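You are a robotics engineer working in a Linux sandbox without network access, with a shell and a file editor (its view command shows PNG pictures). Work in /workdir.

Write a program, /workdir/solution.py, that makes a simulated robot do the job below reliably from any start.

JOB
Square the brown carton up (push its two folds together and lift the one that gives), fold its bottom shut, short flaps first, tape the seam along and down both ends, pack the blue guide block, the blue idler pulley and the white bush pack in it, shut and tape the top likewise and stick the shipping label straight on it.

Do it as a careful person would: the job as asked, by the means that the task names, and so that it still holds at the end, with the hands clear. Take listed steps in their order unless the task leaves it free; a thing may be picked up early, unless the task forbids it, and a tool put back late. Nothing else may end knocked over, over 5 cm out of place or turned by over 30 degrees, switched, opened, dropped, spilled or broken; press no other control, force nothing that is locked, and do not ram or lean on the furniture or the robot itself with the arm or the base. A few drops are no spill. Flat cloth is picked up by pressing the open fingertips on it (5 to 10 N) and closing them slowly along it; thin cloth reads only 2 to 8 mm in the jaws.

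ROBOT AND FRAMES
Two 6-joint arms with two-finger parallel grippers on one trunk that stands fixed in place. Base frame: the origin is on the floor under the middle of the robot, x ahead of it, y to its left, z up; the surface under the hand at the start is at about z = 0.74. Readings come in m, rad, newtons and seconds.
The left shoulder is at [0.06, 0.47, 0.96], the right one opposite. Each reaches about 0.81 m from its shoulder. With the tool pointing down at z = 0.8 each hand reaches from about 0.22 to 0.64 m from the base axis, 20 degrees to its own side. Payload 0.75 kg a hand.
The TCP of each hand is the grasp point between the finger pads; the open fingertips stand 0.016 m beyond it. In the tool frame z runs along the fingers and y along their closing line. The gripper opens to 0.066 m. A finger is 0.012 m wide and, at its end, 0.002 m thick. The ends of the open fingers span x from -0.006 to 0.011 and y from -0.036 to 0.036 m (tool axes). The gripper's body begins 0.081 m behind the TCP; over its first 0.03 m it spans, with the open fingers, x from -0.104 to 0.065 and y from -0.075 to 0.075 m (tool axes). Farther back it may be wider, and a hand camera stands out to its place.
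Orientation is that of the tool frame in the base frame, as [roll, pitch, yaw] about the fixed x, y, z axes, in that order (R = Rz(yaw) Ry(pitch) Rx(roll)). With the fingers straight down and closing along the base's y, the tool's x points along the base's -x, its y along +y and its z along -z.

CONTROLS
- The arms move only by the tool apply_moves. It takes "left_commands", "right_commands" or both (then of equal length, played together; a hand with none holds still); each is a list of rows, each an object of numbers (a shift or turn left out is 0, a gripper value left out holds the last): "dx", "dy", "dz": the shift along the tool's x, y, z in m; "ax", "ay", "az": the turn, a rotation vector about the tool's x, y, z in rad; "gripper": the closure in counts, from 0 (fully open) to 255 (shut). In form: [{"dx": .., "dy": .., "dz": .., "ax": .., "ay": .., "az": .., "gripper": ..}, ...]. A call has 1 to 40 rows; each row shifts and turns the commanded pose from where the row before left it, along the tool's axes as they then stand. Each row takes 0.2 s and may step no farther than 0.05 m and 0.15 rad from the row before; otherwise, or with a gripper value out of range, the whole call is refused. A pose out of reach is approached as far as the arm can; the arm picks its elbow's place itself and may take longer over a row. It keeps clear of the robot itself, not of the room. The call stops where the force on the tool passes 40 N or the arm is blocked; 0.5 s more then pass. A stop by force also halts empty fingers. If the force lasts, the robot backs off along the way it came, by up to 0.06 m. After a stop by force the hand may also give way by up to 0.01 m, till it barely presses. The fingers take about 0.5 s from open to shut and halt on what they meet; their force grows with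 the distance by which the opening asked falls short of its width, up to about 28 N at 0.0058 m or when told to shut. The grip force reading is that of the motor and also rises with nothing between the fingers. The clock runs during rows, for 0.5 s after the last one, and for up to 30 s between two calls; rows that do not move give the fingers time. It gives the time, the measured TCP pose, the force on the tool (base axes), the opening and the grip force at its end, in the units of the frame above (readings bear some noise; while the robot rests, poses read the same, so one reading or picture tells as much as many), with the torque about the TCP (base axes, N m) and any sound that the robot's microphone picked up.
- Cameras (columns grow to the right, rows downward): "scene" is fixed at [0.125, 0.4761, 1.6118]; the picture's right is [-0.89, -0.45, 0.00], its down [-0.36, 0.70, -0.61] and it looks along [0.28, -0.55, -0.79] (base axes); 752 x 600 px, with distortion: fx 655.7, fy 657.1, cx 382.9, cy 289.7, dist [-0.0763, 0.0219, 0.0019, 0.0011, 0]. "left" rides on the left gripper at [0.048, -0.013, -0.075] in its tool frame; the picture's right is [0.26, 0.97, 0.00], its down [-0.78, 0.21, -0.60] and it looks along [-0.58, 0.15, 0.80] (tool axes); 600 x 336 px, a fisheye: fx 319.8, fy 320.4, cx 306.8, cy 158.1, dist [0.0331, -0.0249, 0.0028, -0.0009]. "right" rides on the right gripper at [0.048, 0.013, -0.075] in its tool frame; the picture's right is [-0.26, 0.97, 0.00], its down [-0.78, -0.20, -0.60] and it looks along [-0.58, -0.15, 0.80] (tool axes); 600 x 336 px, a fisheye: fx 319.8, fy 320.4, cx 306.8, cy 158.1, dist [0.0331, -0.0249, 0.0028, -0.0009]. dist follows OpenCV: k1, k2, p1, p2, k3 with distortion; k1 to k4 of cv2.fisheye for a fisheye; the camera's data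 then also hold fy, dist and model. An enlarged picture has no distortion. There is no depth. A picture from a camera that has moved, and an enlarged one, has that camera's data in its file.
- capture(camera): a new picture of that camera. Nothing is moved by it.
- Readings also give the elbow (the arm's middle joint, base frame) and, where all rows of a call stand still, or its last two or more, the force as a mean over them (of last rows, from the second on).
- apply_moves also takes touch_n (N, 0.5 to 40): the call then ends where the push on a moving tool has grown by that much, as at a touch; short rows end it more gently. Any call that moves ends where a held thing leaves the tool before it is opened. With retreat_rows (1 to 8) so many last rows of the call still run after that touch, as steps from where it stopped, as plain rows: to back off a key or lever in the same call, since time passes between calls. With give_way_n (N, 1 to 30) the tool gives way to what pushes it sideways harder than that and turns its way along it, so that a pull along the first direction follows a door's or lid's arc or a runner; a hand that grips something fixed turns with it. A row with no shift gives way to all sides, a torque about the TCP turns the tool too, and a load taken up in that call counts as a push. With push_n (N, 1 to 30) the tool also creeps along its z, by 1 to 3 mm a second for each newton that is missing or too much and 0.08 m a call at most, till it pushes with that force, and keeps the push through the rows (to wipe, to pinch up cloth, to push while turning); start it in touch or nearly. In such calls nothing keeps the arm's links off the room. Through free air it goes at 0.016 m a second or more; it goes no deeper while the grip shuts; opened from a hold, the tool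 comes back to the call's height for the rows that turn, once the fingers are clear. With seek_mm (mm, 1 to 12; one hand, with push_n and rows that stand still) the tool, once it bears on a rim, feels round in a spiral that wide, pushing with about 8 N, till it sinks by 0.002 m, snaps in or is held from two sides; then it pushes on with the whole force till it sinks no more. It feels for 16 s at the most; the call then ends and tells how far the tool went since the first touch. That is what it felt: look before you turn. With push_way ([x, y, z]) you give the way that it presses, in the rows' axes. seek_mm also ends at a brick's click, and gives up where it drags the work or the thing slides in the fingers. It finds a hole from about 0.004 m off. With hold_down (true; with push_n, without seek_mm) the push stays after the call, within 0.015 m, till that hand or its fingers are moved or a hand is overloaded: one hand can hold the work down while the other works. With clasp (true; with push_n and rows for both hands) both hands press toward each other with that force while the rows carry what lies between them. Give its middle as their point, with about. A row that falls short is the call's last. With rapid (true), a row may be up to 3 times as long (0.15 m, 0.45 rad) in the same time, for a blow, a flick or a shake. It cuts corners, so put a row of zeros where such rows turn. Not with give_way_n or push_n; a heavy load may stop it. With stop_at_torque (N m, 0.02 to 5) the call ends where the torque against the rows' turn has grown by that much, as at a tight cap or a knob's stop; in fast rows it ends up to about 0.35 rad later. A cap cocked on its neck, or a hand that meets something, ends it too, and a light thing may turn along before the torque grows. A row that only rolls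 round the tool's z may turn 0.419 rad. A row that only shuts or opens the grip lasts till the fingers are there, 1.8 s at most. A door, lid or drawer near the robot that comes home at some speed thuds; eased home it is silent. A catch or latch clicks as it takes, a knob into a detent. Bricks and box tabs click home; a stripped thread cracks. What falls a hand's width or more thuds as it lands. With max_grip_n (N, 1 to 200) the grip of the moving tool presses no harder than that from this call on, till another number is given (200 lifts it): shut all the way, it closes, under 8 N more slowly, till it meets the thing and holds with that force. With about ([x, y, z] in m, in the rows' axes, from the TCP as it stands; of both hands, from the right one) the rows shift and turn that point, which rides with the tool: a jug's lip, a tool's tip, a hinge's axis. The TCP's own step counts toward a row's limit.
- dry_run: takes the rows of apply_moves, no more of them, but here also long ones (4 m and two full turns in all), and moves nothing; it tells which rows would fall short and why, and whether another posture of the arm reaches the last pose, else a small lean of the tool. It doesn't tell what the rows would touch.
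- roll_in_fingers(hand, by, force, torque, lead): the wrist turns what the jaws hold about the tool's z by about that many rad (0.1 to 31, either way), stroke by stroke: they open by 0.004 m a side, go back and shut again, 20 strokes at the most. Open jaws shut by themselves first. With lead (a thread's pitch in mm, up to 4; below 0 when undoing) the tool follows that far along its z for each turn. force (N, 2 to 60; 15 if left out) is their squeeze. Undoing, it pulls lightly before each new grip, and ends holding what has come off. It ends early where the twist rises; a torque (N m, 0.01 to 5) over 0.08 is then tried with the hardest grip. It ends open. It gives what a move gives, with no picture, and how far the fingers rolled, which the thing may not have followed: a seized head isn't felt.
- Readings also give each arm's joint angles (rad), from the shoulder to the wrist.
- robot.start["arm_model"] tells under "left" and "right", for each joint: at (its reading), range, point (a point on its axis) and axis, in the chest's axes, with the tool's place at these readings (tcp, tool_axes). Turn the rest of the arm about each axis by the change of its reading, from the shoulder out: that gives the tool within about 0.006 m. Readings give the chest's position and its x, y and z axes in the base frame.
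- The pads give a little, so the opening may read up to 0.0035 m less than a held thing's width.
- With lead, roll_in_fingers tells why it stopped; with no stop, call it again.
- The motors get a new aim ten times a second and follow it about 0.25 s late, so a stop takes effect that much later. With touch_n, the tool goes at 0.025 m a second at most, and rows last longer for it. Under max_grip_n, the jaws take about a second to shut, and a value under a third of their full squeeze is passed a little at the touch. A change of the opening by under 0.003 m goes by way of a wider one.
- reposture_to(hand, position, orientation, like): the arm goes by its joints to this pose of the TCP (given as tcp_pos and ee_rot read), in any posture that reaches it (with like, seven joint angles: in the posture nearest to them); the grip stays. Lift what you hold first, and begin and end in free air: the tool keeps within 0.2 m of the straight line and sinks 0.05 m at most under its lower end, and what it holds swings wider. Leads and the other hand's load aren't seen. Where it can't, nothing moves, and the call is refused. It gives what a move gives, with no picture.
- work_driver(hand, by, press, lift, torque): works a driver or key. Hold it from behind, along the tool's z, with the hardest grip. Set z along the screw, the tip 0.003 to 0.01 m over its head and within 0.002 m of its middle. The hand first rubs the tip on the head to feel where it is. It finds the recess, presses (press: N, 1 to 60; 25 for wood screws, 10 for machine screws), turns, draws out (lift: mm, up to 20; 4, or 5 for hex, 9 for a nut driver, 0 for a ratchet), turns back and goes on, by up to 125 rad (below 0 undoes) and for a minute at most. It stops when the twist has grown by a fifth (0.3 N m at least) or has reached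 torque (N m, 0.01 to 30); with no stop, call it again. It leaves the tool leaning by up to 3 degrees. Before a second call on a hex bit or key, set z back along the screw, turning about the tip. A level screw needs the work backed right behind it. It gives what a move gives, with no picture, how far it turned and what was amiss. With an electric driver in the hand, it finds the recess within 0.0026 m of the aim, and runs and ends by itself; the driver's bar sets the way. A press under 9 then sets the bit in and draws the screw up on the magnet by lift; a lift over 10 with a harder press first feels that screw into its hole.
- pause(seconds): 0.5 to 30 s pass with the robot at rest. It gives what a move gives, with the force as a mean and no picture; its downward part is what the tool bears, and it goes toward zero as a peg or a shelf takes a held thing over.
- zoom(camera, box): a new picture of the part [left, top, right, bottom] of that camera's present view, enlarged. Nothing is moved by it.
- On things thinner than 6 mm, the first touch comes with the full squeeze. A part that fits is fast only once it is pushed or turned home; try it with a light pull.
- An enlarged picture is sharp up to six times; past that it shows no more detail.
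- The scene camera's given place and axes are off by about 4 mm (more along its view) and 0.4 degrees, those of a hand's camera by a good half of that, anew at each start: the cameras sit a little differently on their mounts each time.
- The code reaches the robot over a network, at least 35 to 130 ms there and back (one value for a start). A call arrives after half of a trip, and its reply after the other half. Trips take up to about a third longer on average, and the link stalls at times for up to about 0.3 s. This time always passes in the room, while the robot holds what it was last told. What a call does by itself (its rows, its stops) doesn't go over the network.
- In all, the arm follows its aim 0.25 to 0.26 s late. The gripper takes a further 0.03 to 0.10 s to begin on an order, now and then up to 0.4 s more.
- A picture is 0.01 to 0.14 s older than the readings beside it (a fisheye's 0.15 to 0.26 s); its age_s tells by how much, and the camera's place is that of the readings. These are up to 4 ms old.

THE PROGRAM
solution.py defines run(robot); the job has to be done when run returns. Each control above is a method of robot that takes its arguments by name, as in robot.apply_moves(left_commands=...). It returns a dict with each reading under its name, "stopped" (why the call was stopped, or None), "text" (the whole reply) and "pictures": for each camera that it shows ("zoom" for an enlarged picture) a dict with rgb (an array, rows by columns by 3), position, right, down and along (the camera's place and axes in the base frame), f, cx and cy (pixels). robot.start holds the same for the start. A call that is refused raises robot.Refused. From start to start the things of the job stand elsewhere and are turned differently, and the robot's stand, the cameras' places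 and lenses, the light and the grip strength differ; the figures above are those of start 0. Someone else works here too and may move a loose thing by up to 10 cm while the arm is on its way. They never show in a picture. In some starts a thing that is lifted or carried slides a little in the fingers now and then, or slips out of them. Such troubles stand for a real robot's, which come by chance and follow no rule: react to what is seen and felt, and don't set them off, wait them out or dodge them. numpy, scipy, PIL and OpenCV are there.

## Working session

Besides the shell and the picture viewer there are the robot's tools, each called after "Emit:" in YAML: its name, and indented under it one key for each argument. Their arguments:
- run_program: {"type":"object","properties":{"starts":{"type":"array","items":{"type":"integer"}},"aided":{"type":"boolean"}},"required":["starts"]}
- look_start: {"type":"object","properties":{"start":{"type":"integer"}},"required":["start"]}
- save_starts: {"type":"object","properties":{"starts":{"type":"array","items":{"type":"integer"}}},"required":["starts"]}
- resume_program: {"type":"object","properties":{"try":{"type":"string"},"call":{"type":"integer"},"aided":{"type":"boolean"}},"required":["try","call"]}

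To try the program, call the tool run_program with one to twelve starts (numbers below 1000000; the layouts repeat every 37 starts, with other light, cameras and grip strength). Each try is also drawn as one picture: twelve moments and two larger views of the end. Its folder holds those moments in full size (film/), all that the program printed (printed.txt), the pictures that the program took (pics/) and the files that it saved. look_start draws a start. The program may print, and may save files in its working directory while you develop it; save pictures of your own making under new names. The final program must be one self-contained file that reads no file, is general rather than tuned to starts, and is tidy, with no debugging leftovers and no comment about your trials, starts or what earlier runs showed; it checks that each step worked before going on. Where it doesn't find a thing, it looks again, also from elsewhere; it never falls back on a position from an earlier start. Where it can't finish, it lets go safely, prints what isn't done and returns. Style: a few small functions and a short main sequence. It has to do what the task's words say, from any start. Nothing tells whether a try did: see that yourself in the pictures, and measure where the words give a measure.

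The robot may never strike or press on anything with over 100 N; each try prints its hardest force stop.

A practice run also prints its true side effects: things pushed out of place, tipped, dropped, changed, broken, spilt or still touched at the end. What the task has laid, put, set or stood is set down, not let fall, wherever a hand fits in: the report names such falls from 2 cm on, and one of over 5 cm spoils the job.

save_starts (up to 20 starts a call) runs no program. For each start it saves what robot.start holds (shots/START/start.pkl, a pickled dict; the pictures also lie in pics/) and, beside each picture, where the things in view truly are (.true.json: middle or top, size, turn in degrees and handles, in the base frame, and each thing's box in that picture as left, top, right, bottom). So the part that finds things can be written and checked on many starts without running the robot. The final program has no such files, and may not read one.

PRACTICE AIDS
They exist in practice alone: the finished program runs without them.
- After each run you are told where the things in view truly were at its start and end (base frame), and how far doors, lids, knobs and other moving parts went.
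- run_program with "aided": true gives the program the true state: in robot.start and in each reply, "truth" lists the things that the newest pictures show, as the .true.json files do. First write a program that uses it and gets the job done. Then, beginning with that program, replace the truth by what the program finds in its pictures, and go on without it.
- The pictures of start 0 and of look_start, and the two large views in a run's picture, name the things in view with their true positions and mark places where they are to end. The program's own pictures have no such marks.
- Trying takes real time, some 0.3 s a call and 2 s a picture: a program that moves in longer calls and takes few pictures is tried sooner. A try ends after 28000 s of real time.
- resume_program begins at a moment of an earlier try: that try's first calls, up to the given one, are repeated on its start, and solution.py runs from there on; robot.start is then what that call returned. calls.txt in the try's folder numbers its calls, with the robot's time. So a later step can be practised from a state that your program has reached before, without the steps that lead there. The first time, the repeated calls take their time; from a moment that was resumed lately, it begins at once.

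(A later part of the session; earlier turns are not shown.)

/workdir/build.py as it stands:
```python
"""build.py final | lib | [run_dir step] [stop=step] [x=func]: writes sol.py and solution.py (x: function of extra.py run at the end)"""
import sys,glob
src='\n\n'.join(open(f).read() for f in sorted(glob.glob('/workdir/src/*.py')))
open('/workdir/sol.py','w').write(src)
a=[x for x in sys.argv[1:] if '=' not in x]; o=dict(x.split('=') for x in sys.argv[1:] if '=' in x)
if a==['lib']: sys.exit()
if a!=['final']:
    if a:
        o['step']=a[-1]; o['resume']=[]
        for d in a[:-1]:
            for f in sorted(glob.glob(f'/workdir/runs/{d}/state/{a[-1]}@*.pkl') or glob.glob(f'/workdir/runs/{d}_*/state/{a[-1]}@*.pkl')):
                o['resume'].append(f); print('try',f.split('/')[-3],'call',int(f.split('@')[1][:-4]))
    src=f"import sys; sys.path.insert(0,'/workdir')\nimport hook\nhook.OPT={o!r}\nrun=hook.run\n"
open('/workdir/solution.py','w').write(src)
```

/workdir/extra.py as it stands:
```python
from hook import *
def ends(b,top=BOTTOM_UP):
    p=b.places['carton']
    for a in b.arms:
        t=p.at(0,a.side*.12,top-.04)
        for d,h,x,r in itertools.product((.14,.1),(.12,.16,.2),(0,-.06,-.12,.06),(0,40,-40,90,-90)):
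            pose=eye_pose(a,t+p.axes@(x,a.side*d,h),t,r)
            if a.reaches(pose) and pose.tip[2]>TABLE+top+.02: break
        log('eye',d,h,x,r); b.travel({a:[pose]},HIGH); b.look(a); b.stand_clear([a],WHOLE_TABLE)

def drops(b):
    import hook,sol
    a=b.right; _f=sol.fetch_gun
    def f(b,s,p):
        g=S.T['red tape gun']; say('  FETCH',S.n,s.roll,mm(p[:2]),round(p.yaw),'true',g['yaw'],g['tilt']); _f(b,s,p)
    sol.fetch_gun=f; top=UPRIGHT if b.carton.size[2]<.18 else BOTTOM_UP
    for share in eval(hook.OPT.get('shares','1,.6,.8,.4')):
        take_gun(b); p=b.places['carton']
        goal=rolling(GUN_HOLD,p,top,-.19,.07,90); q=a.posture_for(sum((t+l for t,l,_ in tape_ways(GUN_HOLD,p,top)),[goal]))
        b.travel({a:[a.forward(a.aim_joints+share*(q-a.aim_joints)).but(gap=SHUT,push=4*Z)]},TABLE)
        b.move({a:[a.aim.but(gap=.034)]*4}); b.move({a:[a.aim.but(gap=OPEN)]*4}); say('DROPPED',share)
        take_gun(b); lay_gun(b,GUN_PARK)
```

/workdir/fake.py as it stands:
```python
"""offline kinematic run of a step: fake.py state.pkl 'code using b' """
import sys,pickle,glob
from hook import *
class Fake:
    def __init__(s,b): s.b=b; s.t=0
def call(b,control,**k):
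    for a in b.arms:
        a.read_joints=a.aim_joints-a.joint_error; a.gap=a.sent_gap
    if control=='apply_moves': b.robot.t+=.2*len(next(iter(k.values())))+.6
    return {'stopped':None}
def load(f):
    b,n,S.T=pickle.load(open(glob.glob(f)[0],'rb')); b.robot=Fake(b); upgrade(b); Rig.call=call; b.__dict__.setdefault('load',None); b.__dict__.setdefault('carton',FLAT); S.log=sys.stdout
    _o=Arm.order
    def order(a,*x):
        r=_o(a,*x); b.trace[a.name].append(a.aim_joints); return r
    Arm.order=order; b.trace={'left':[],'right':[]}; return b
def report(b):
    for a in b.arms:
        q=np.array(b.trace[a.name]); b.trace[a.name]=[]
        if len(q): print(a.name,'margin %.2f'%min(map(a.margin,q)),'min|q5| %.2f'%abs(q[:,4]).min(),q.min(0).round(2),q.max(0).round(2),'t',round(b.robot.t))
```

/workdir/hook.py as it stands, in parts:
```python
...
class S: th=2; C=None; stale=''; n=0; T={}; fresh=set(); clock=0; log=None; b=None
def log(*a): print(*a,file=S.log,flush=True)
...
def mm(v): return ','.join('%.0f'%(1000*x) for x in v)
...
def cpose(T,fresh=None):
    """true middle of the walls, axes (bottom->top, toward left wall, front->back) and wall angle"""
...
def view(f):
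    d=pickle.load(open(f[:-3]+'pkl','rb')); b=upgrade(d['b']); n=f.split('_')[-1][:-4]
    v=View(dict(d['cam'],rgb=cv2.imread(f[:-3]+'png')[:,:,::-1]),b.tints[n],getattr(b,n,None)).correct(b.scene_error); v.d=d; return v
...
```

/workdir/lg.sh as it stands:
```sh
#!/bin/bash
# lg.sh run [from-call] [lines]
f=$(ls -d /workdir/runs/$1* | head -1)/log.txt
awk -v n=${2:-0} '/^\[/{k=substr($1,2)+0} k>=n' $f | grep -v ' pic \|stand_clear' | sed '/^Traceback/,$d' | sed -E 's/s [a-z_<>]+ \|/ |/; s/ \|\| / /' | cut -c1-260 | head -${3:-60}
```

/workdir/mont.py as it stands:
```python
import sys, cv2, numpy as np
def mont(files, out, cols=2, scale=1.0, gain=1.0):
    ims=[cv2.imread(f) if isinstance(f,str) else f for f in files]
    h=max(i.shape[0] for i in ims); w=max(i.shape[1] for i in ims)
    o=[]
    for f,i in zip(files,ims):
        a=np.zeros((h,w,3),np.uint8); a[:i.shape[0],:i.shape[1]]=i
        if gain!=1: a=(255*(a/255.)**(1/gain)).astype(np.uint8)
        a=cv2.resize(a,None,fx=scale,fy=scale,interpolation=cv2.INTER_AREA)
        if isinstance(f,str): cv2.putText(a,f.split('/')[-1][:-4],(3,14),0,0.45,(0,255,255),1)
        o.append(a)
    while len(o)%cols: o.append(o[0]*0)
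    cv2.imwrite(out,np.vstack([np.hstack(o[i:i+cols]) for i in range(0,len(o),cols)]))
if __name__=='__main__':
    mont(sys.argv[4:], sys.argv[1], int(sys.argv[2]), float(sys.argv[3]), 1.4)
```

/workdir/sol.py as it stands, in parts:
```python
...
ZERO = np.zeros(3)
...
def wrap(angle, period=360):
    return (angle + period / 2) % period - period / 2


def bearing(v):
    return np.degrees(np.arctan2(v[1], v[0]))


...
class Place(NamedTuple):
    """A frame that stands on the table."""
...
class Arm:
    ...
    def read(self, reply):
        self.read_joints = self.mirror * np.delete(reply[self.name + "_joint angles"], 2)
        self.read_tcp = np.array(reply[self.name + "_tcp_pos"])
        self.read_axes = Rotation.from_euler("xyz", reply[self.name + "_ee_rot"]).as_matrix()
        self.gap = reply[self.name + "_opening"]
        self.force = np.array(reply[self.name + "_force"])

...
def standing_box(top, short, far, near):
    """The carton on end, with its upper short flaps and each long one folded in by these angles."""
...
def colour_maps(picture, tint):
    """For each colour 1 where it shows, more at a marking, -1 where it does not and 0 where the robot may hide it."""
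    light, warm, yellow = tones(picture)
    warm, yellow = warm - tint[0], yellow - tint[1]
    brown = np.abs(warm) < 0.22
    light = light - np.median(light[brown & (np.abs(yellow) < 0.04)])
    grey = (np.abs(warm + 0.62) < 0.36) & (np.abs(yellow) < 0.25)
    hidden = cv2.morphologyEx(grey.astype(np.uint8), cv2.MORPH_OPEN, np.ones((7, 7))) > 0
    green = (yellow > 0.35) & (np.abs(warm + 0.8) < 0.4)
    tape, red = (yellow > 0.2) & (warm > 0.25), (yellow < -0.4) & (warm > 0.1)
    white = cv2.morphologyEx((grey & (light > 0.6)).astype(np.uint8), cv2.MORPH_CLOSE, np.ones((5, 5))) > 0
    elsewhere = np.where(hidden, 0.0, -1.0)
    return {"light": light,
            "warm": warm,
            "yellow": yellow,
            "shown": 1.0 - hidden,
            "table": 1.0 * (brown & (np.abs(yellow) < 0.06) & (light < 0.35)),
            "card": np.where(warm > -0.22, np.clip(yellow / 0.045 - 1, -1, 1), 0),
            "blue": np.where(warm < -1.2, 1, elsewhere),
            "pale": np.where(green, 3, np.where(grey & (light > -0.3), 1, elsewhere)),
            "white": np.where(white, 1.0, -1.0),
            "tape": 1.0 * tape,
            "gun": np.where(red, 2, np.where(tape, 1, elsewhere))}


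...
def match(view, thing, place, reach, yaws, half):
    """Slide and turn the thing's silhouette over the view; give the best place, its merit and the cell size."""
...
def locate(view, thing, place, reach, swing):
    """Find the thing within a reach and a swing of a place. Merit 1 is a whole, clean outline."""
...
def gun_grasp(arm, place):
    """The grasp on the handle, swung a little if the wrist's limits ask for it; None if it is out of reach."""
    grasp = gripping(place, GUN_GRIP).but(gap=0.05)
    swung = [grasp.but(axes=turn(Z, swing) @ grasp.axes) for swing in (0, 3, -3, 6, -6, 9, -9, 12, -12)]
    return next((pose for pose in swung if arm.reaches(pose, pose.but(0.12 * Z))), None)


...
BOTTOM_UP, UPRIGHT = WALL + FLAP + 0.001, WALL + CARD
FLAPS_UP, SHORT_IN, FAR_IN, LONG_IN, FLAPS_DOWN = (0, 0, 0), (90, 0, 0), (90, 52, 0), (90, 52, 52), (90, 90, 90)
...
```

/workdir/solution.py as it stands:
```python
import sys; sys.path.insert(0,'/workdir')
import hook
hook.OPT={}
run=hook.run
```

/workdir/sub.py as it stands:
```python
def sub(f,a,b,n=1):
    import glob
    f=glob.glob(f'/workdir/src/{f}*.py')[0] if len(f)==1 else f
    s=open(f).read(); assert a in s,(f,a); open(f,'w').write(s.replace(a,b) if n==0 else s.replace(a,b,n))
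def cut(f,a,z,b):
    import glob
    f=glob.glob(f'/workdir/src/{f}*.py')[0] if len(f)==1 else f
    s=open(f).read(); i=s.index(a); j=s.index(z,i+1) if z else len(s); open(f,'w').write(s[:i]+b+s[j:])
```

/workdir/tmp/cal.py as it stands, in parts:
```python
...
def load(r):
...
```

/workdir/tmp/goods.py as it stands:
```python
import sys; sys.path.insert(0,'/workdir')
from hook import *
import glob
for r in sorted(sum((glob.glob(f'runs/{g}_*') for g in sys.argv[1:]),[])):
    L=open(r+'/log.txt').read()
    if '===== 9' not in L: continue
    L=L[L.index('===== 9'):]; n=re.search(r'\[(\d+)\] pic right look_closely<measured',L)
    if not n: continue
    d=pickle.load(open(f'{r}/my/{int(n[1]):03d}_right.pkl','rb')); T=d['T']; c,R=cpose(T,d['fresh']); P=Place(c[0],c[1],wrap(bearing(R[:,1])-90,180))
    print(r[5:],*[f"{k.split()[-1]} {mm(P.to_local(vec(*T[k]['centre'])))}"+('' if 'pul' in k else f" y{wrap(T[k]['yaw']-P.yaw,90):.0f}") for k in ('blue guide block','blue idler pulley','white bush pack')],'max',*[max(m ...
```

```bash
cd /workdir && ./lg.sh 102_start20 239 5 | cut -c1-190; ./lg.sh 102_start23 233 2 | cut -c1-190; python3 mont.py tmp/a.png 2 0.9 runs/102_start20/my/211_scene.png runs/102_start23/my/239_scene.png; python3 - <<'E'
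import sys; sys.path.insert(0,'/workdir')
from hook import *
import glob
for f in sorted(glob.glob('runs/102_start*/state/3@*')+glob.glob('runs/096_start*/state/3@*')):
    b=pickle.load(open(f,'rb'))[0]; print(f.split('/')[1],'front %.3f left %.3f'%(b.table_front,b.table_left),'gun',mm(b.gun_home[:2]),round(b.gun_home.yaw))
E
```

```text
[239] 554 | l 330,469,1048 e 0,-1,-2 f 2,0,1 o66 | r 312,-37,1167 e 1,-1,-3 f 1,2,-4 o22 ROLLER 13,183,69 sl93 hand90 F 2,1,-4 t93 C 383,-164,876 y39 up-90 p0 w90 bb90 fb90 lb94 rb95
[240] 558 | r 541,-333,1168 e 2,-6,-2 f -4,-0,-7 o22 ROLLER 6,-189,69 sl93 hand90 F -3,3,-7 t93 C 382,-165,876 y39 up-90 p-0 w90 bb90 fb90 lb94 rb95
  ! call 241 lay_gun<put_gun stopped in row 29 (right hand): the held thing left the tool; the commanded pose is now the measured one {'heard': 'thud'}
[241] 564 | r 569,-512,941 e 0,0,0 f -0,0,-2 o0 ROLLER 94,-213,-1 sl-147 hand176 F 0,0,-2 t90 C 382,-165,876 y39 up-90 p-0 w90 bb90 fb90 ft2 rb95
[242] 568 | r 458,-640,814 e 8,-3,9 f 0,-0,1 o0 ROLLER 94,-213,-1 sl-147 hand-2 F -0,-0,1 t90 C 382,-165,876 y39 up-90 p-0 w90 ft2 rb95
[233] 559 | r 462,-641,816 e 12,-4,11 f 1,-1,2 o0 ROLLER 6,-215,-35 sl-157 hand-2 F -0,-2,2 t90 C 373,-147,876 y44 up-90 p-0 w89 rb93 rt1
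[234] 564 | r 435,-566,988 e 5,-2,7 f -3,2,-1 o66 ROLLER 6,-215,-35 sl-157 hand178 F -1,4,-1 t90 C 373,-147,876 y44 up-90 p0 w89 fb90 ft1 rb93 rt1
096_start12 front 0.235 left 0.500 gun 487,-478 30
096_start15 front 0.335 left 0.475 gun 623,-461 28
096_start16 front 0.285 left 0.505 gun 520,-470 10
096_start22 front 0.185 left 0.350 gun 403,-661 28
096_start25 front 0.250 left 0.390 gun 499,-570 -9
096_start29 front 0.265 left 0.350 gun 562,-582 27
096_start30 front 0.230 left 0.455 gun 562,-491 28
096_start34 front 0.275 left 0.400 gun 520,-571 10
102_start17 front 0.240 left 0.445 gun 548,-534 7
102_start18 front 0.235 left 0.455 gun 538,-490 14
102_start19 front 0.265 left 0.395 gun 548,-485 -2
102_start20 front 0.230 left 0.450 gun 528,-472 36
102_start21 front 0.275 left 0.405 gun 624,-593 6
102_start23 front 0.230 left 0.450 gun 467,-523 10
102_start25 front 0.245 left 0.395 gun 497,-569 -9
102_start34 front 0.270 left 0.400 gun 520,-570 11
```

View /workdir/tmp/a.png

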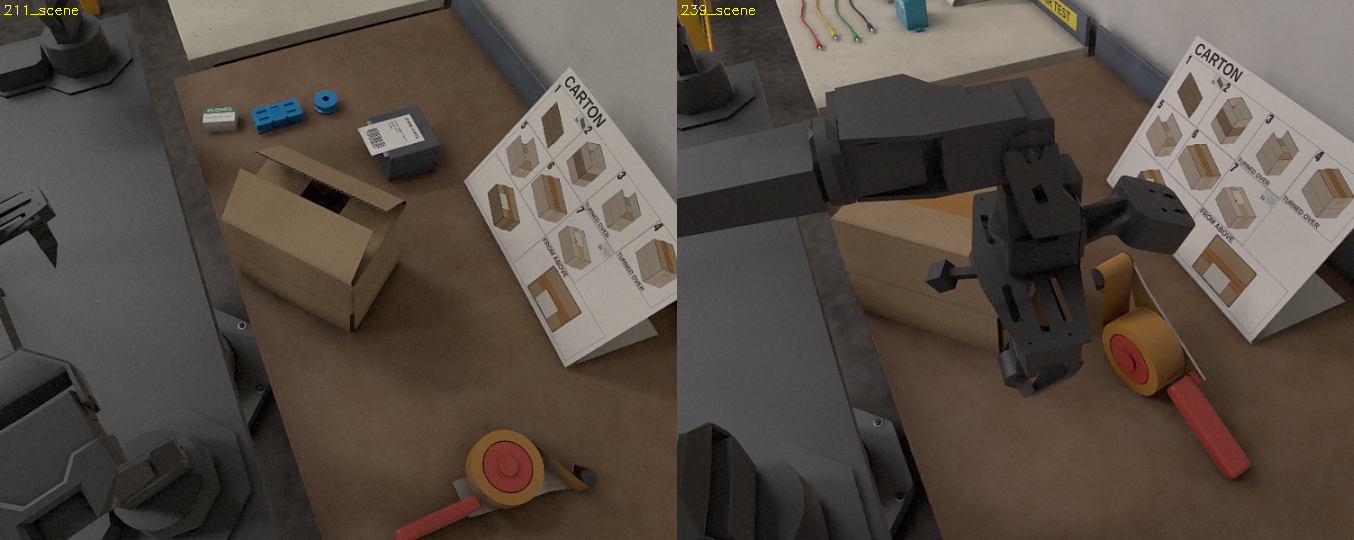

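```bash
cd /workdir && ./lg.sh 102_start23 235 32 | sed 's/ROLLER.*//; s/ C [0-9].*//; s/ C? .*//' | cut -c1-150; echo; ./lg.sh 102_start20 243 30 | sed 's/ROLLER.*//; s/ C [0-9].*//; s/ C? .*//' | cut -c1-150
```

```text
    see tape gun53/0 559,-396 y87.0 m0.65 ERR 29,16 y-13.0
    see tape gun111/90 548,-407 y103.5 m0.63 ERR 18,6 y3.5
    see tape gun108/-90 557,-403 y100.5 m0.79 ERR 27,10 y0.5
[240] 574 | r 514,-422,977 e 1,1,-4 f -5,2,-1 o66 
    see tape gun53/0 555,-399 y87.0 m0.34 ERR 25,14 y-13.0
    see tape gun48/180 538,-395 y116.0 m0.48 ERR 8,17 y16.0
    see tape gun111/90 547,-398 y100.0 m0.67 ERR 17,15 y0.0
    see tape gun108/-90 557,-398 y99.5 m0.74 ERR 27,15 y-0.5
[243] 577 | r 512,-418,982 e 0,1,1 f 1,0,2 o66 
    see tape gun53/0 555,-398 y87.0 m0.35 ERR 25,15 y-13.0
    see tape gun53/0 559,-396 y87.0 m0.65 ERR 29,17 y-13.0
    see tape gun111/90 548,-407 y103.5 m0.63 ERR 18,5 y3.5
    see tape gun108/-90 557,-402 y100.5 m0.78 ERR 27,11 y0.5
[249] 588 | r 513,-425,978 e 0,-3,-3 f -6,1,-0 o66 
    see tape gun53/0 552,-398 y89.0 m0.35 ERR 22,15 y-11.0
    see tape gun48/180 540,-394 y115.5 m0.46 ERR 10,19 y15.5
    see tape gun111/90 547,-398 y100.5 m0.67 ERR 17,14 y0.5
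    see tape gun108/-90 557,-397 y99.5 m0.75 ERR 27,16 y-0.5
[252] 595 | r 552,-397,950 e -1,0,-8 f -4,-0,-0 o66 
[253] 597 | r 553,-396,879 e -0,1,1 f 1,-0,2 o66 
[254] 598 | r 553,-396,877 e -0,1,-1 f -0,0,0 o66 
[255] 598 | r 554,-398,877 e 0,-1,-1 f 1,-0,1 o66 
[256] 602 | r 550,-400,856 e -3,-3,-12 f 1,0,-7 o54 
[257] 608 | r 449,-510,875 e -1,-1,-4 f 1,-0,-3 o54 <gun 40,5,32 134,5,51 t48>
[258] 609 | r 450,-509,817 e -0,1,-2 f 0,-1,-2 o54 <gun 40,4,33 134,4,51 t48>
[259] 612 | r 449,-550,942 e -1,-1,-2 f 1,-1,-2 o66
[260] 615 | r 354,-482,982 e 1,0,1 f 1,-1,1 o66
    see tape gun53/0 431,-565 y-18.0 m0.75 ERR 5,-7 y-1.0
[263] 621 | r 266,-538,893 e 0,2,1 f -1,0,-1 o66
[264] 622 | r 267,-539,815 e 1,1,3 f 1,0,1 o66
[265] 623 | r 267,-540,812 e 1,0,-0 f 1,0,2 o66
[266] 628 | r 266,-540,831 e 0,-0,-1 f 0,-0,-6 o22

[243] 573 | r 434,-566,989 e 3,-2,8 f -3,2,-2 o66 
    see tape gun111/90 598,-421 y65.5 m0.48 ERR 23,-10 y0.5
    see tape gun108/-90 605,-420 y65.5 m0.58 ERR 30,-10 y0.5
[249] 583 | r 560,-431,983 e -1,2,-3 f -4,-0,0 o66 
    see tape gun53/0 603,-414 y53.5 m0.32 ERR 28,-3 y-11.5
    see tape gun48/180 598,-394 y81.5 m0.46 ERR 23,16 y16.5
    see tape gun111/90 595,-413 y66.5 m0.69 ERR 20,-3 y1.5
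    see tape gun108/-90 605,-417 y65.5 m0.75 ERR 30,-6 y0.5
[252] 586 | r 562,-431,986 e 2,-2,1 f -2,0,-0 o66 
    see tape gun53/0 605,-412 y53.5 m0.30 ERR 30,-2 y-11.5
    see tape gun53/0 601,-413 y55.5 m0.32 ERR 27,-2 y-9.5
    see tape gun111/90 601,-417 y65.0 m0.70 ERR 26,-7 y0.0
    see tape gun108/-90 607,-417 y65.5 m0.78 ERR 32,-7 y0.5
[258] 597 | r 561,-428,982 e -1,2,-3 f -4,0,0 o66 
    see tape gun53/0 603,-412 y53.5 m0.31 ERR 28,-2 y-11.5
    see tape gun48/180 598,-393 y81.0 m0.47 ERR 23,18 y16.0
    see tape gun111/90 595,-412 y66.5 m0.67 ERR 20,-2 y1.5
    see tape gun108/-90 605,-415 y65.5 m0.74 ERR 30,-5 y0.5
[261] 606 | r 604,-412,956 e 3,1,-2 f -7,-1,-2 o66 
[262] 608 | r 600,-413,874 e -1,1,-4 f 0,0,2 o66 
[263] 609 | r 602,-413,877 e 1,1,-1 f -3,-1,0 o66 
[264] 613 | r 599,-413,855 e -3,1,-13 f 2,1,-7 o54 
[265] 616 | r 448,-508,873 e -2,1,-7 f 1,-1,-4 o54 <gun 40,1,29 133,2,46 t49>
[266] 618 | r 448,-508,816 e -2,1,-3 f -1,-0,-3 o54 <gun 39,2,28 133,2,46 t49>
[267] 621 | r 448,-550,941 e -2,-1,-3 f 2,-1,-2 o66
[268] 624 | r 353,-481,980 e 0,1,-1 f 2,-0,0 o66
    see tape gun53/0 435,-559 y-16.5 m0.77 ERR 7,-2 y1.5
[271] 630 | r 269,-538,893 e 0,1,1 f -1,-1,2 o66
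[272] 631 | r 272,-537,813 e 3,2,1 f 0,-0,1 o66
[273] 632 | r 269,-538,812 e -0,1,-0 f 0,-1,1 o66
```

```bash
cd /workdir && ./lg.sh 102_start23 266 8 | sed 's/ROLLER.*//; s/ C [0-9].*//; s/ C? .*//' | cut -c1-150; ./lg.sh 102_start20 274 8 | sed 's/ROLLER.*//; s/ C [0-9].*//; s/ C? .*//' | cut -c1-150; python3 - <<'E'
import sys; sys.path.insert(0,'/workdir')
from fake import *
b=load('runs/102_start23/state/6@*'); a=b.right
for y in (-.3,-.36,-.42,-.48,-.54,-.6,-.66):
    o=[]
    for x in (.36,.42,.48,.54,.6,.66,.72,.78):
        ok=[w for w in range(-90,91,5) if gun_grasp(a,Place(x,y,w))]
        o.append('%4d..%3d%s'%(min(ok),max(ok),'*' if len(ok)<(max(ok)-min(ok))/5+1 else ' ') if ok else '    -     ')
    print(y,*o)
E
```

```text
[266] 628 | r 266,-540,831 e 0,-0,-1 f 0,-0,-6 o22
[267] 632 | r 497,-531,1060 e -2,0,-3 f -4,0,-6 o22 
[268] 640 | r 314,-603,762 e 10,-1,10 f -0,3,32 o23
  ! call 269 fetch_gun<take_gun  {'heard': 'thud'}
[269] 642 | r 288,-610,891 e 3,-1,2 f -0,-1,-2 o66
[270] 647 | r 352,-482,982 e -0,-0,1 f -2,1,-0 o66
[275] 653
[276] 657 | r 381,-487,1050 e 1,-1,-0 f -3,1,-2 o66
[274] 637 | r 268,-539,832 e -1,-0,-0 f 1,0,-6 o22
[275] 641 | r 500,-532,1058 e 1,-1,-5 f -4,1,-6 o22 
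[276] 648 | r 315,-605,763 e 11,-3,11 f -6,4,31 o22
  ! call 277 fetch_gun<take_gun  {'heard': 'thud, thud, thud'}
[277] 650 | r 286,-608,891 e 2,1,3 f 1,-0,-2 o66
[278] 656 | r 354,-482,983 e 2,0,2 f -3,1,-0 o66
[283] 663
[284] 669 | r 380,-488,1049 e -0,-2,-1 f -3,2,-2 o66
-0.3  -90.. 90*  -90.. 90*  -90.. 90   -90.. 90   -75.. 90   -65.. 80   -50.. 65   -35.. 45 
-0.36  -90.. 90*  -90.. 90*  -90.. 90   -90.. 90   -85.. 90   -75.. 80   -60.. 65   -45.. 45 
-0.42  -90.. 90*  -90.. 90*  -90.. 90   -90.. 90   -90.. 90   -80.. 75   -65.. 60   -50.. 45 
-0.48  -90.. 90*  -90.. 90*  -90.. 90   -90.. 90   -90.. 85   -85.. 70   -75.. 55   -55.. 40 
-0.54  -90.. 90*  -90.. 90*  -90.. 90   -90.. 90   -90.. 80   -90.. 65   -75.. 50   -60.. 35 
-0.6  -90.. 90*  -90.. 90*  -90.. 90   -90.. 85   -90.. 70   -90.. 55   -80.. 45   -65.. 25 
-0.66  -90.. 90*  -90.. 90*  -90.. 85   -90.. 75   -90.. 60   -90.. 50   -80.. 35   -65.. 15 
```

```bash
cd /workdir && awk '/^===== 9/{p=1} p' runs/102_start34/log.txt | grep "fold_\|see" | sed -E 's/s fold_pair</ /; s/ <[a-z]+ [^>]*>//g; s/ (bb|fb|lb|rb)(89|90)//g' | cut -c1-170; awk '/^===== 9/{p=1} p' runs/102_start17/log.txt | grep "fold_pair" | sed -E 's/s fold_pair</ /; s/ <[a-z]+ [^>]*>//g; s/ (bb|fb|lb|rb)(89|90)//g' | cut -c1-170;  awk '/^===== 3/{p=1} p' runs/102_start19/log.txt | grep "bend_b\|carry" | sed -E 's/s [a-z_<]+ \|/ |/' | cut -c1-170 | head -18; python3 tmp/goods.py 102
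```

```text
    see carton190/0 377,-17 y18.5 m0.86 ERR -3,-2 y0.4
    see carton190/0 377,-17 y17.5 m0.67 ERR -3,-2 y-0.6
    see carton190/0 390,-163 y38.5 m0.92 ERR -3,-4 y-0.2
    see carton190/0 390,-163 y38.0 m0.78 ERR -3,-4 y-0.7
    see carton190/0 392,-159 y39.0 m0.66 ERR -1,0 y0.4
[364] 854 fold_short | l 299,-47,949 e -1,-1,-2 f -1,2,0 o0 | r 483,-272,949 e -1,-1,-2 f -5,-1,-1 o0 || C 393,-159,792 y39 up90 p0 w89 ft1
[365] 858 fold_short | l 346,-102,812 e -2,2,-9 f -2,4,3 o0 | r 434,-214,817 e -3,-1,-3 f -1,2,4 o0 || C 393,-159,792 y39 up90 p-0 w89 lt129 rt123
[366] 860 fold_short | l 345,-96,806 e 6,-4,6 f 4,-2,8 o0 | r 439,-216,801 e -7,9,0 f -3,5,7 o0 || C 392,-159,792 y39 up90 p-0 w89 ft1 lt136 rt139
[368] 888 fold_short | l 346,-101,935 e -1,2,-9 f -0,-0,-2 o0 | r 437,-215,940 e -0,0,-4 f 1,1,-2 o0 || C 392,-159,792 y39 up90 p-0 w89 ft1 lt83 rt84
    see carton190/0 390,-163 y38.0 m0.90 ERR -3,-4 y-0.9
    see carton190/0 394,-159 y42.0 m0.66 ERR 1,-0 y3.1
[372] 902 fold_long | l 481,-89,963 e 2,4,-4 f -6,6,0 o0 | r 330,-182,1030 e 29,51,63 f 3,3,1 o0 || C 392,-159,792 y39 up90 p-0 w89 ft1 lt83 rt84
[374] 906 fold_long | r 301,-232,973 e 0,1,6 f 2,2,-1 o0 || C 392,-159,792 y39 up90 p0 w89 ft1 lt83 rt84
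[375] 911 fold_long | l 459,-117,874 e 45,27,-2 f 9,5,10 o0 | r 320,-214,835 e 1,4,-2 f -6,-6,4 o0 || C 395,-159,792 y38 up90 p-0 w89 ft20 lt84 rt84
[376] 916 fold_long | l 479,-93,972 e 1,1,-15 f -4,3,-2 o0 | r 300,-231,986 e -1,1,-1 f 1,3,-1 o0 || C 394,-157,792 y39 up90 p0 w89 ft7 lt83 rt84
    see carton190/0 393,-163 y40.0 m0.89 ERR -1,-6 y1.3
    see carton190/0 480,-73 y-1.0 m0.43 ERR 86,85 y-39.7
[382] 936 fold_far_wedged | l 455,-64,963 e -2,-1,-3 f -3,3,1 o0 | r 361,-193,958 e 0,-3,-7 f -2,-3,-0 o66 || C 395,-157,792 y39 up90 p-0 w89 ft7 lt83 rt84
[383] 941 fold_far_wedged | l 403,-106,860 e 9,10,-16 f 4,3,4 o0 | r 361,-192,812 e 0,-2,-5 f -0,-1,4 o66 || C 359,-181,792 y50 up90 p0 w89 bt4 ft13 lt94 rt112
[384] 943 fold_far_wedged | l 395,-116,855 e 1,1,6 f -4,8,23 o0 | r 361,-192,901 e 0,-2,-4 f 0,1,-2 o66 || C 350,-192,792 y50 up90 p0 w89 bt1 ft12 lt83 rt84
[386] 950 fold_far_wedged | l 403,-110,966 e 1,-0,-9 f -0,0,-3 o0 | r 361,-191,982 e 0,-1,-2 f 3,2,-0 o66 || C 350,-192,792 y50 up90 p-0 w89 bt1 ft7 lt83 rt84
    see carton190/0 348,-196 y48.5 m0.66 ERR -2,-4 y-1.1
    see carton157/0 410,-112 y52.5 m0.54 ERR 61,79 y2.9
  File "/workdir/sol.py", line 1428, in fold_near
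    return fold_long(bench, bench.right, placed(bench, STATION, top, FAR_IN, LONG_IN), top)
[364] 819 fold_short | l 302,-48,947 e 0,-0,-4 f -1,4,-1 o0 | r 489,-272,948 e 1,-0,-3 f -4,-0,-2 o0 || C 385,-155,792 y39 up90 p-0 w88 ft1 lt1
[365] 823 fold_short | l 349,-103,811 e -1,3,-9 f 0,4,4 o0 | r 437,-215,816 e -2,-1,-5 f -1,3,4 o0 || C 384,-155,792 y39 up90 p0 w88 lt129 rt125
[366] 824 fold_short | l 347,-96,805 e 6,-2,5 f 3,-2,8 o0 | r 442,-214,800 e -7,11,-1 f -4,6,8 o0 || C 385,-155,792 y39 up90 p0 w88 lt137 rt139
[368] 852 fold_short | l 347,-104,933 e -2,-0,-11 f 1,-1,-2 o0 | r 441,-215,939 e 1,0,-5 f 0,0,-2 o0 || C 385,-155,792 y39 up90 p-0 w88 lt83 rt84
[372] 864 fold_long | l 479,-85,963 e -1,1,-4 f -4,4,1 o0 | r 392,-252,1029 e 87,-22,62 f 2,1,-0 o0 || C 385,-155,792 y39 up90 p-0 w88 lt83 rt84
[374] 868 fold_long | r 307,-228,973 e 2,1,6 f 2,2,-1 o0 || C 385,-155,792 y39 up90 p0 w88 lt83 rt84
[375] 874 fold_long | l 455,-113,875 e 38,24,-1 f 6,6,12 o0 | r 325,-212,835 e 2,3,-2 f -6,-6,3 o0 || C 391,-155,792 y39 up90 p-0 w90 ft28 lt85 rt84
[376] 878 fold_long | l 479,-86,973 e -1,-0,-14 f 1,-1,-2 o0 | r 304,-229,987 e -1,0,0 f 2,2,-0 o0 || C 390,-152,792 y41 up90 p0 w90 ft12 lt83 rt84
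[383] 901 fold_far_wedged | l 458,-54,962 e -0,0,-5 f -3,3,-0 o0 | r 364,-184,963 e 1,-2,-1 f -2,-2,-0 o66 || C 389,-152,792 y41 up90 p-0 w90 ft12 lt83 rt84
[384] 906 fold_far_wedged | l 395,-110,886 e -1,-3,10 f 0,6,18 o0 | r 362,-182,813 e -1,-1,-3 f -3,-3,2 o65 || C 376,-159,792 y48 up90 p-0 w90 ft46 lt103 rt103
[385] 908 fold_far_wedged | l 390,-113,850 e -5,-4,1 f 0,-2,14 o0 | r 363,-180,903 e -1,2,-2 f 0,0,-2 o66 || C 376,-157,792 y48 up90 p-0 w90 ft90 lt90 rt90
[387] 915 fold_far_wedged | l 404,-100,965 e 0,1,-10 f 1,-1,-2 o0 | r 362,-181,982 e -1,1,-2 f 1,0,-2 o66 || C 376,-157,792 y48 up90 p0 w90 ft51 lt87 rt87
[127] 221 | l 377,-63,755 e 1,3,-6 f -4,11,3 o0 | r 385,-311,910 e -2,-3,-1 f -3,-5,10 o11 || C 371,-189,829 y1 up-0 p0 w91
[128] 222 | l 378,-63,755 e 1,3,-6 f -4,10,2 o0 | r 385,-312,910 e -2,-3,-1 f -2,-6,14 o11 || C 371,-189,829 y1 up-0 p0 w91
[129] 224 | l 370,134,910 e 2,-1,-1 f 3,-3,-2 o0 | r 385,-307,910 e -2,1,-1 f -0,-2,11 o11 || C 371,-186,829 y1 up0 p0 w92
[130] 227 | r 382,-194,864 e -0,3,-3 f -2,-1,4 o11 || C 370,-130,804 y1 up-0 p0 w135
[132] 236 | r 387,-314,971 e -0,-0,0 f 0,1,-2 o11 || C 371,-195,829 y2 up0 p0 w89
[142] 258 | l 458,40,996 e 79,60,41 f 0,-0,2 o60 | r 391,-372,956 e -0,-0,1 f 0,-0,1 o0 || C 371,-195,829 y2 up0 p0 w89
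[144] 262 | l 378,-23,956 e -0,-3,1 f -0,-1,1 o60 || C 371,-195,829 y2 up0 p0 w89
[145] 265 | l 382,-72,825 e 1,-2,-0 f -3,12,3 o60 | r 391,-320,825 e 1,2,0 f -0,-9,5 o0 || C 372,-198,829 y2 up-0 p0 w90
[146] 273 | l 309,-63,928 e 1,-1,-2 f -5,5,-3 o60 | r 465,-260,927 e -1,-2,-3 f -0,-6,-0 o0 || C 382,-163,936 y37 up-90 p0 w91
[147] 274 | l 309,-65,874 e 1,-2,4 f -4,6,0 o60 | r 466,-260,867 e 0,-2,-4 f 6,-8,1 o0 || C 383,-164,880 y37 up-90 p1 w92
[148] 278 | l 277,-25,1025 e 1,-2,-0 f -0,-1,-1 o60 | r 499,-297,1022 e 2,0,-3 f 0,0,-2 o0 || C 380,-164,876 y37 up-90 p0 w91
[155] 296 | l 293,-16,1020 e -2,-2,-7 f -2,2,0 o60 | r 462,-325,1025 e 2,-0,-2 f -2,0,0 o0 || C 380,-164,876 y37 up-90 p-0 w91
[156] 298 | l 317,-63,899 e -1,-5,2 f -6,8,1 o60 | r 432,-270,898 e -5,10,1 f 6,-6,4 o0 || C 381,-169,878 y38 up-90 p1 w60
[157] 302 | l 296,-12,1044 e 1,1,-3 f -1,-1,-2 o60 | r 460,-327,1044 e -0,-2,-3 f 1,0,-2 o0 || C 382,-171,876 y38 up-90 p-0 w62
[161] 313 | l 281,-24,1022 e -0,-1,-5 f 1,-0,2 o60 | r 467,-322,1026 e -1,-1,-1 f -2,0,1 o0 || C 382,-171,876 y38 up-90 p-0 w62
[162] 315 | l 306,-70,899 e -2,-4,2 f -7,11,2 o60 | r 440,-274,895 e -2,6,-2 f 8,-9,1 o0 || C 381,-174,878 y39 up-90 p1 w61
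[163] 318 | l 324,-61,911 e 16,1,2 f 1,-2,-3 o60 | r 447,-232,903 e -19,26,-6 f -4,-3,-0 o0 || C 391,-153,882 y52 up-90 p2 w42
[164] 320 | l 276,-26,1045 e -0,-3,-2 f 2,-1,-2 o60 | r 497,-298,1043 e -0,-1,-4 f -0,1,-2 o0 || C 393,-159,876 y52 up-90 p-0 w62
102_start17 block 39,16,21 y2 pulley -37,-50,20 pack -35,15,21 y1 max 137 139
102_start18 block 38,-1,21 y5 pulley -39,-45,20 pack -37,18,21 y2 max 150 139
102_start21 block 44,3,21 y2 pulley -38,-45,20 pack -37,18,21 y1 max 149 139
102_start25 block 41,-2,21 y1 pulley -40,-46,20 pack -39,17,21 y-1 max 150 139
102_start34 block 39,16,21 y1 pulley -42,-45,20 pack -38,18,21 y-2 max 136 139
```

```bash
cd /workdir && for s in 17 34 18; do awk '/^===== 8/{p=1} p' runs/102_start$s/log.txt | grep "<block" | head -7 | sed -E 's/ [0-9]+s / /; s/ (bb|fb|lb|rb)(89|90)//g' | cut -c1-170; echo; done; ./lg.sh 102_start19 149 5 | cut -c1-120; cat tmp/ov.py; ls runs/102_start19/my/15*png
```

```text
[294] pick<pack | l 343,339,872 e 2,-1,1 f 1,-0,-4 o51 <block 16,4,-5 t0> || C 371,2,792 y20 up90 p0 w88 ft1
[295] stow<pack | l 409,17,974 e -3,-1,-6 f -3,5,-2 o51 <block 11,-8,-11 t25> || C 371,2,792 y20 up90 p-0 w88 ft1 rb92
[296] stow<pack | l 413,13,955 e -1,-0,-5 f -0,-0,0 o51 <block 10,-7,-11 t25> || C 371,2,792 y20 up90 p-0 w88 ft1 rb92
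[297] settle<stow | l 414,13,958 e -1,-0,-2 f -4,4,-2 o51 <block 10,-8,-10 t25> || C 371,2,792 y20 up90 p-0 w88 ft1 rb92
[298] settle<stow | l 414,13,958 e -1,-0,-2 f -2,4,-2 o51 <block 10,-7,-9 t25> || C 371,2,792 y20 up90 p-0 w88 ft1 rb92
[299] settle<stow | l 415,13,959 e 0,0,-1 f -3,4,-2 o51 <block 10,-7,-11 t25> || C 371,2,792 y20 up90 p-0 w88 ft1 rb92
[300] stow<pack | l 417,13,765 e 2,3,2 f -4,6,-0 o51 <block 11,-8,-8 t20> || C 376,-8,792 y19 up90 p-0 w88 ft1

[288] pick<pack | l 555,344,866 e -0,0,-5 f -0,1,-4 o51 <block 2,1,-4 t1> || C 374,-4,792 y18 up90 p-0 w89 ft1 lb91
[289] stow<pack | l 401,13,974 e -2,-1,-6 f -3,5,-2 o51 <block 4,2,-6 t25> || C 374,-4,792 y18 up90 p0 w89 ft1 lb91
[290] stow<pack | l 405,8,956 e -1,-1,-4 f 0,-1,0 o51 <block 4,1,-5 t25> || C 374,-4,792 y18 up90 p0 w89 ft1 lb91
[291] settle<stow | l 405,10,955 e 0,-0,-5 f -0,-0,-2 o51 <block 4,1,-6 t25> || C 374,-4,792 y18 up90 p0 w89 ft1 lb91
[292] settle<stow | l 405,10,959 e -0,-0,-1 f 0,0,-3 o51 <block 3,2,-6 t25> || C 374,-4,792 y18 up90 p0 w89 ft1 lb91
[293] stow<pack | l 408,8,767 e 2,2,3 f -4,5,-1 o51 <block 3,1,-5 t20> || C 380,-15,792 y18 up90 p-0 w89 ft1 rb91
[320] stow<pack | l 352,-53,774 e -1,1,6 f 1,-1,1 o53 <block 38,74,-25 t0> <pulley 3,1,-6 t25> || C 380,-15,792 y18 up90 p-0 w89 ft1

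[286] pick<pack | l 557,287,862 e -1,2,-9 f 1,0,-3 o52 <block -0,-4,-6 t1> || C 372,-3,792 y17 up90 p-0 w88 ft1 rb92
[287] stow<pack | l 402,12,974 e -4,-1,-6 f -1,0,-1 o52 <block 1,-3,-7 t25> || C 372,-3,792 y17 up90 p-0 w88 ft1 rb92
[288] stow<pack | l 407,8,956 e -1,-1,-4 f 1,-1,1 o52 <block 0,-3,-8 t25> || C 372,-3,792 y17 up90 p-0 w88 ft1 rb92
[289] settle<stow | l 408,9,956 e 0,0,-4 f -2,2,-2 o52 <block -0,-4,-7 t25> || C 372,-3,792 y17 up90 p-0 w88 ft1 rb92
[290] settle<stow | l 409,9,960 e 1,-0,-0 f -2,4,-3 o52 <block 0,-3,-7 t25> || C 372,-3,792 y17 up90 p-0 w88 ft1 rb92
[291] stow<pack | l 410,7,766 e 1,2,2 f -3,5,0 o52 <block 2,-4,-7 t20> || C 372,-3,792 y17 up90 p-0 w88 ft1
[319] stow<pack | l 348,-40,769 e 0,-0,1 f 2,-0,1 o53 <block 22,69,-23 t0> <pulley 1,-2,-5 t24> || C 372,-3,792 y17 up90 p-0 w88 ft1

    FLIP left reposture<<genexpr>
    see carton272/0 378,-169 y28.0 m0.72 ERR -2,-5 y-8.7
    see carton272/0 374,-196 y4.0 m0.36 ERR -6,-32 y-32.7
[155] 296 | l 293,-16,1020 e -2,-2,-7 f -2,2,0 o60 | r 462,-325,1025 e 2,-0,-2 f -2,0,0 o0 C 380,-164,876 y37 up-90 p-0 
[156] 298 | l 317,-63,899 e -1,-5,2 f -6,8,1 o60 | r 432,-270,898 e -5,10,1 f 6,-6,4 o0 C 381,-169,878 y38 up-90 p1 w60
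"""ov.py pkl... : overlay the carton model at the place found next"""
import sys; sys.path.insert(0,'/workdir')
from hook import *
S.log=sys.stdout
def draw(im,v,thing,p,col,k,o):
    for s in thing.solids:
        r,c=v.project(p.to_world(s)); cv2.polylines(im,[cv2.convexHull(((np.c_[c,r]-o+.5)*k).astype('i4'))],True,col,1)
if __name__=='__main__':
  ims=[]
  for f in sys.argv[2:]:
    v=view(f); b=v.d['b']; th=eval(sys.argv[1]); p,m=locate(v,th,b.places[th.name],.15,30)
    r,c=v.project(b.places[th.name].at(z=.13)); o=np.clip(vec(c,r)-120,0,(500,96) if v.arm else (500,360)).astype(int); cr=lambda a:cv2.resize(a[o[1]:o[1]+240,o[0]:o[0]+240],(480,480))
    im=cr(v.picture['rgb'][:,:,::-1]); draw(im,v,th,p,(0,0,255),2,o)
    ims.append(np.hstack([im,cr(np.dstack([(v.maps[th.colour].clip(-1,1)*127+127).astype('u1')]*3))])); print(p,m)
  cv2.imwrite('tmp/a.png',np.vstack(ims))
runs/102_start19/my/154_scene.png
```

```bash
cd /workdir && python3 tmp/ov.py "standing_box(BOTTOM_UP,0,0,0)" runs/102_start19/my/154_scene.png; cat tmp/mer.py
```

```text
Place(x=np.float64(0.37769038099663216), y=np.float64(-0.1692829618083831), yaw=np.float64(28.0)) 0.7205800095143488
import sys; sys.path.insert(0,'/workdir')
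from hook import *
import glob
from multiprocessing import Pool
cv2.setNumThreads(1)
def one(r):
    o=[];L=open(f'runs/{r}/log.txt').read().split('\n'); pic=None; st=0
    for l in L:
        if l.startswith('====='): st=int(l.split()[1])
        m=re.match(r'\[(\d+)\] pic (\w+) (\S+)',l)
        if m and st in(5,7,8,9) and (m[2]=='scene' or 'measured' in m[3]):
            v=view(f'runs/{r}/my/{int(m[1]):03d}_{m[2]}.pkl'); b=v.d['b']; top=BOTTOM_UP if st==5 else UPRIGHT
            if m[2]=='scene' and pic==st: continue
            pic=st
            p,me=locate(v,standing_box(top,*FLAPS_UP) if st!=7 else standing_box(BOTTOM_UP,*FLAPS_DOWN),b.places['carton'],*((.15,30) if m[2]=='scene' else (.02,5)))
            o.append(f'{st}{m[2][0]} {me:.2f} ({mm(p[:2])},{p.yaw:.0f})')
    return r+' '+' '.join(o)
with Pool(4) as P: print('\n'.join(P.map(one,[f.split('/')[1] for f in sorted(glob.glob('runs/09[45]_*'))])))
```

View /workdir/tmp/a.png

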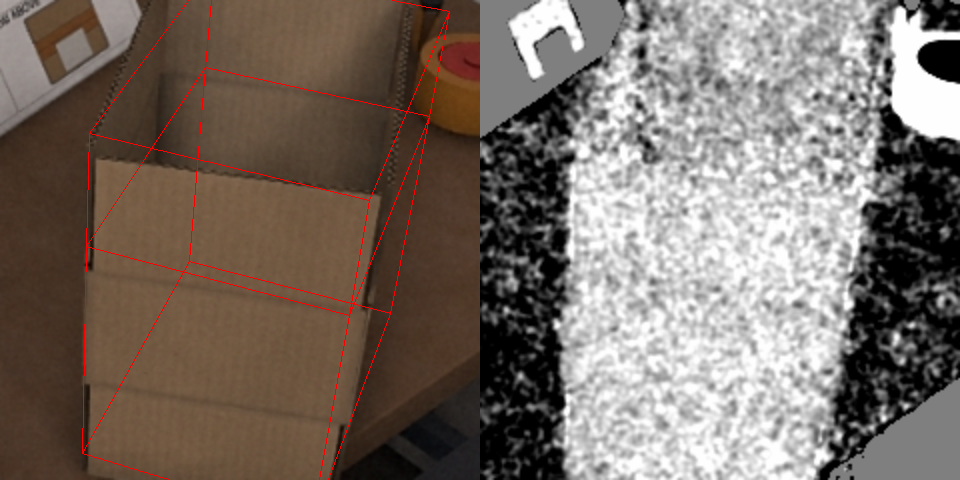

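```bash
cd /workdir && python3 - <<'E'
from sub import *
sub('b','''np.where(warm > -0.22, np.clip''','''np.where((warm > -0.22) & ~tape, np.clip''')
E
python3 build.py lib; cat > tmp/states.py <<'E'
import sys; sys.path.insert(0,'/workdir')
from hook import *
import glob
from multiprocessing import Pool
cv2.setNumThreads(1)
ST=FLAPS_UP,SHORT_IN,FAR_IN,LONG_IN
def one(r):
    o=[];L=open(f'runs/{r}/log.txt').read().split('\n'); st=0; k=0; seen=set()
    for l in L:
        if l.startswith('====='): st=int(l.split()[1]); k=3 if st in(6,10) else 0
        if 'fold_short' in l and 'fold_pair' in l: k=1
        if st in(5,9) and re.search(' bb(9|5)\d' if st==5 else ' ft(9|5)\d',l) and k==1: k=2
        m=re.match(r'\[(\d+)\] pic scene (\S+)',l)
        if m and st in(5,6,9,10) and (st,k) not in seen:
            seen.add((st,k)); v=view(f'runs/{r}/my/{int(m[1]):03d}_scene.pkl'); b=v.d['b']; top=BOTTOM_UP if st<7 else UPRIGHT
            R=[locate(v,standing_box(top,*ST[j]),b.places['carton'],.15,30) for j in (k,max(k-1,0))]; c,A=cpose(v.d['T'],v.d['fresh']) or (ZERO,np.eye(3)); p=R[0][0]
            o.append('%d:%.0f%+.0f/%.0f'%(k,100*R[0][1],100*(R[0][1]-R[1][1]),wrap(p.yaw-bearing(A[:,1])+90,180))+S.stale)
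    return r[:3]+'_'+r[9:]+' '+' '.join(o)
with Pool(4) as P: print('\n'.join(P.map(one,[f.split('/')[1] for g in sys.argv[1:] for f in sorted(glob.glob(f'runs/{g}_*'))])))
E
python3 tmp/states.py 096 102
```

```text
096_12 0:86+0/-3 1:87+11/-4 2:78+29/-2 3:86+5/-3 0:82+0/-0 1:87+12/0 2:80+41/0 3:84+5/0
096_15 0:81+0/-13 1:82+21/-12? 2:79+30/2 3:83+15/1 0:65+0/2 1:78+14/20? 2:78+22/1 3:86+3/1
096_16 0:82+0/-14 1:80+20/-13? 2:71+31/-1 3:78+6/-1 0:80+0/-0 1:82+20/20? 2:75+35/1 3:83+4/0
096_22 0:74+0/2 1:78+28/1 2:85+10/1 3:78+14/1
096_25 0:88+0/-1 1:89+18/-1 2:83+12/-1 3:80+5/-1 0:87+0/1 1:88+35/-0
096_29 0:80+0/-2 1:88+43/-2 2:89+8/-1 3:90+3/-1 0:72+0/-2 1:75+20/-1 2:81+5/-2 3:83-1/-2
096_30 0:89+0/4 1:89+21/-1 2:90+6/1 3:80+32/1 0:82+0/1 1:86+25/0 2:91+8/0 3:81+35/1
096_34 0:91+0/-0 1:90+15/-1 2:81+29/-6 3:82+9/-6 0:85+0/0 1:89+19/-0
102_17 0:89+0/2 1:91+23/0 2:90+5/1 3:85+29/2 0:81+0/0 1:89+32/1 2:93+6/0
102_18 0:87+0/-0 1:85+20/1 2:79+30/0 3:83+6/-0 0:82+0/0 1:86+23/0 2:78+35/-1 3:85+9/-0
102_19 0:80+0/-6
102_20 0:78+0/-1 1:82+19/-0? 2:75+27/-2 3:86+11/-1
102_21 0:91+0/-1 1:91+17/-0 2:88+35/-1 3:89+8/-1 0:85+0/0 1:90+22/0 2:85+43/-1 3:89+8/-0
102_23 0:92+0/2 1:93+17/0 2:85+30/-2 3:88+8/-2
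102_25 0:89+0/-1 1:89+20/-0 2:78+3/-1 3:80+7/-1 0:87+0/2 1:87+33/0 2:87+28/-1 3:87+9/-0
102_34 0:90+0/-2 1:91+16/-1 2:82+30/-5 3:82+8/-3 0:85+0/0 1:90+17/-1/workdir/tmp/states.py:12: SyntaxWarning: invalid escape sequence '\d'
  if st in(5,9) and re.search(' bb(9|5)\d' if st==5 else ' ft(9|5)\d',l) and k==1: k=2
/workdir/tmp/states.py:12: SyntaxWarning: invalid escape sequence '\d'
  if st in(5,9) and re.search(' bb(9|5)\d' if st==5 else ' ft(9|5)\d',l) and k==1: k=2
```

```bash
cd /workdir && sed -i 's/o=np.clip(vec(c,r)-120,0,(500,96) if v.arm else (500,360)).astype(int); cr=lambda a:cv2.resize(a\[o\[1\]:o\[1\]+240,o\[0\]:o\[0\]+240\],(480,480))/o=np.clip(vec(c,r)-168,0,(264,0) if v.arm else (416,264)).astype(int); cr=lambda a:cv2.resize(a[o[1]:o[1]+336,o[0]:o[0]+336],(504,504))/; s/(0,0,255),2,o/(0,0,255),1.5,o/' tmp/ov.py; python3 tmp/ov.py "standing_box(BOTTOM_UP,0,0,0)" runs/102_start19/my/154_scene.png; grep FIT runs/102_start19/log.txt; grep -h "see carton\(27\|23\|19\|18\|15\|10\)" runs/096_*/log.txt runs/102_*/log.txt | awk '{m=substr($5,2)+0; y=substr($8,2)+0; if(m>.77) h[int(y<0?-y:y)]++} END{for(k=0;k<12;k++) printf "%d:%d ",k,h[k]}'
```

```text
Place(x=np.float64(0.3776798739283951), y=np.float64(-0.16308924245914344), yaw=np.float64(30.5)) 0.7967612503113706
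    FIT 13 True 50 65 56 65 78 83 44 49 62 79 65 60 60 ['27,-11,17,-45,-9,-17', '11,13,-13,-5,-27,11'] ['1,2,-2,0,1,-0', '-0,1,2,-6,2,1'] 1,-0,4,-0,-3,-8
0:125 1:54 2:21 3:10 4:1 5:1 6:2 7:0 8:0 9:0 10:0 11:0 
```

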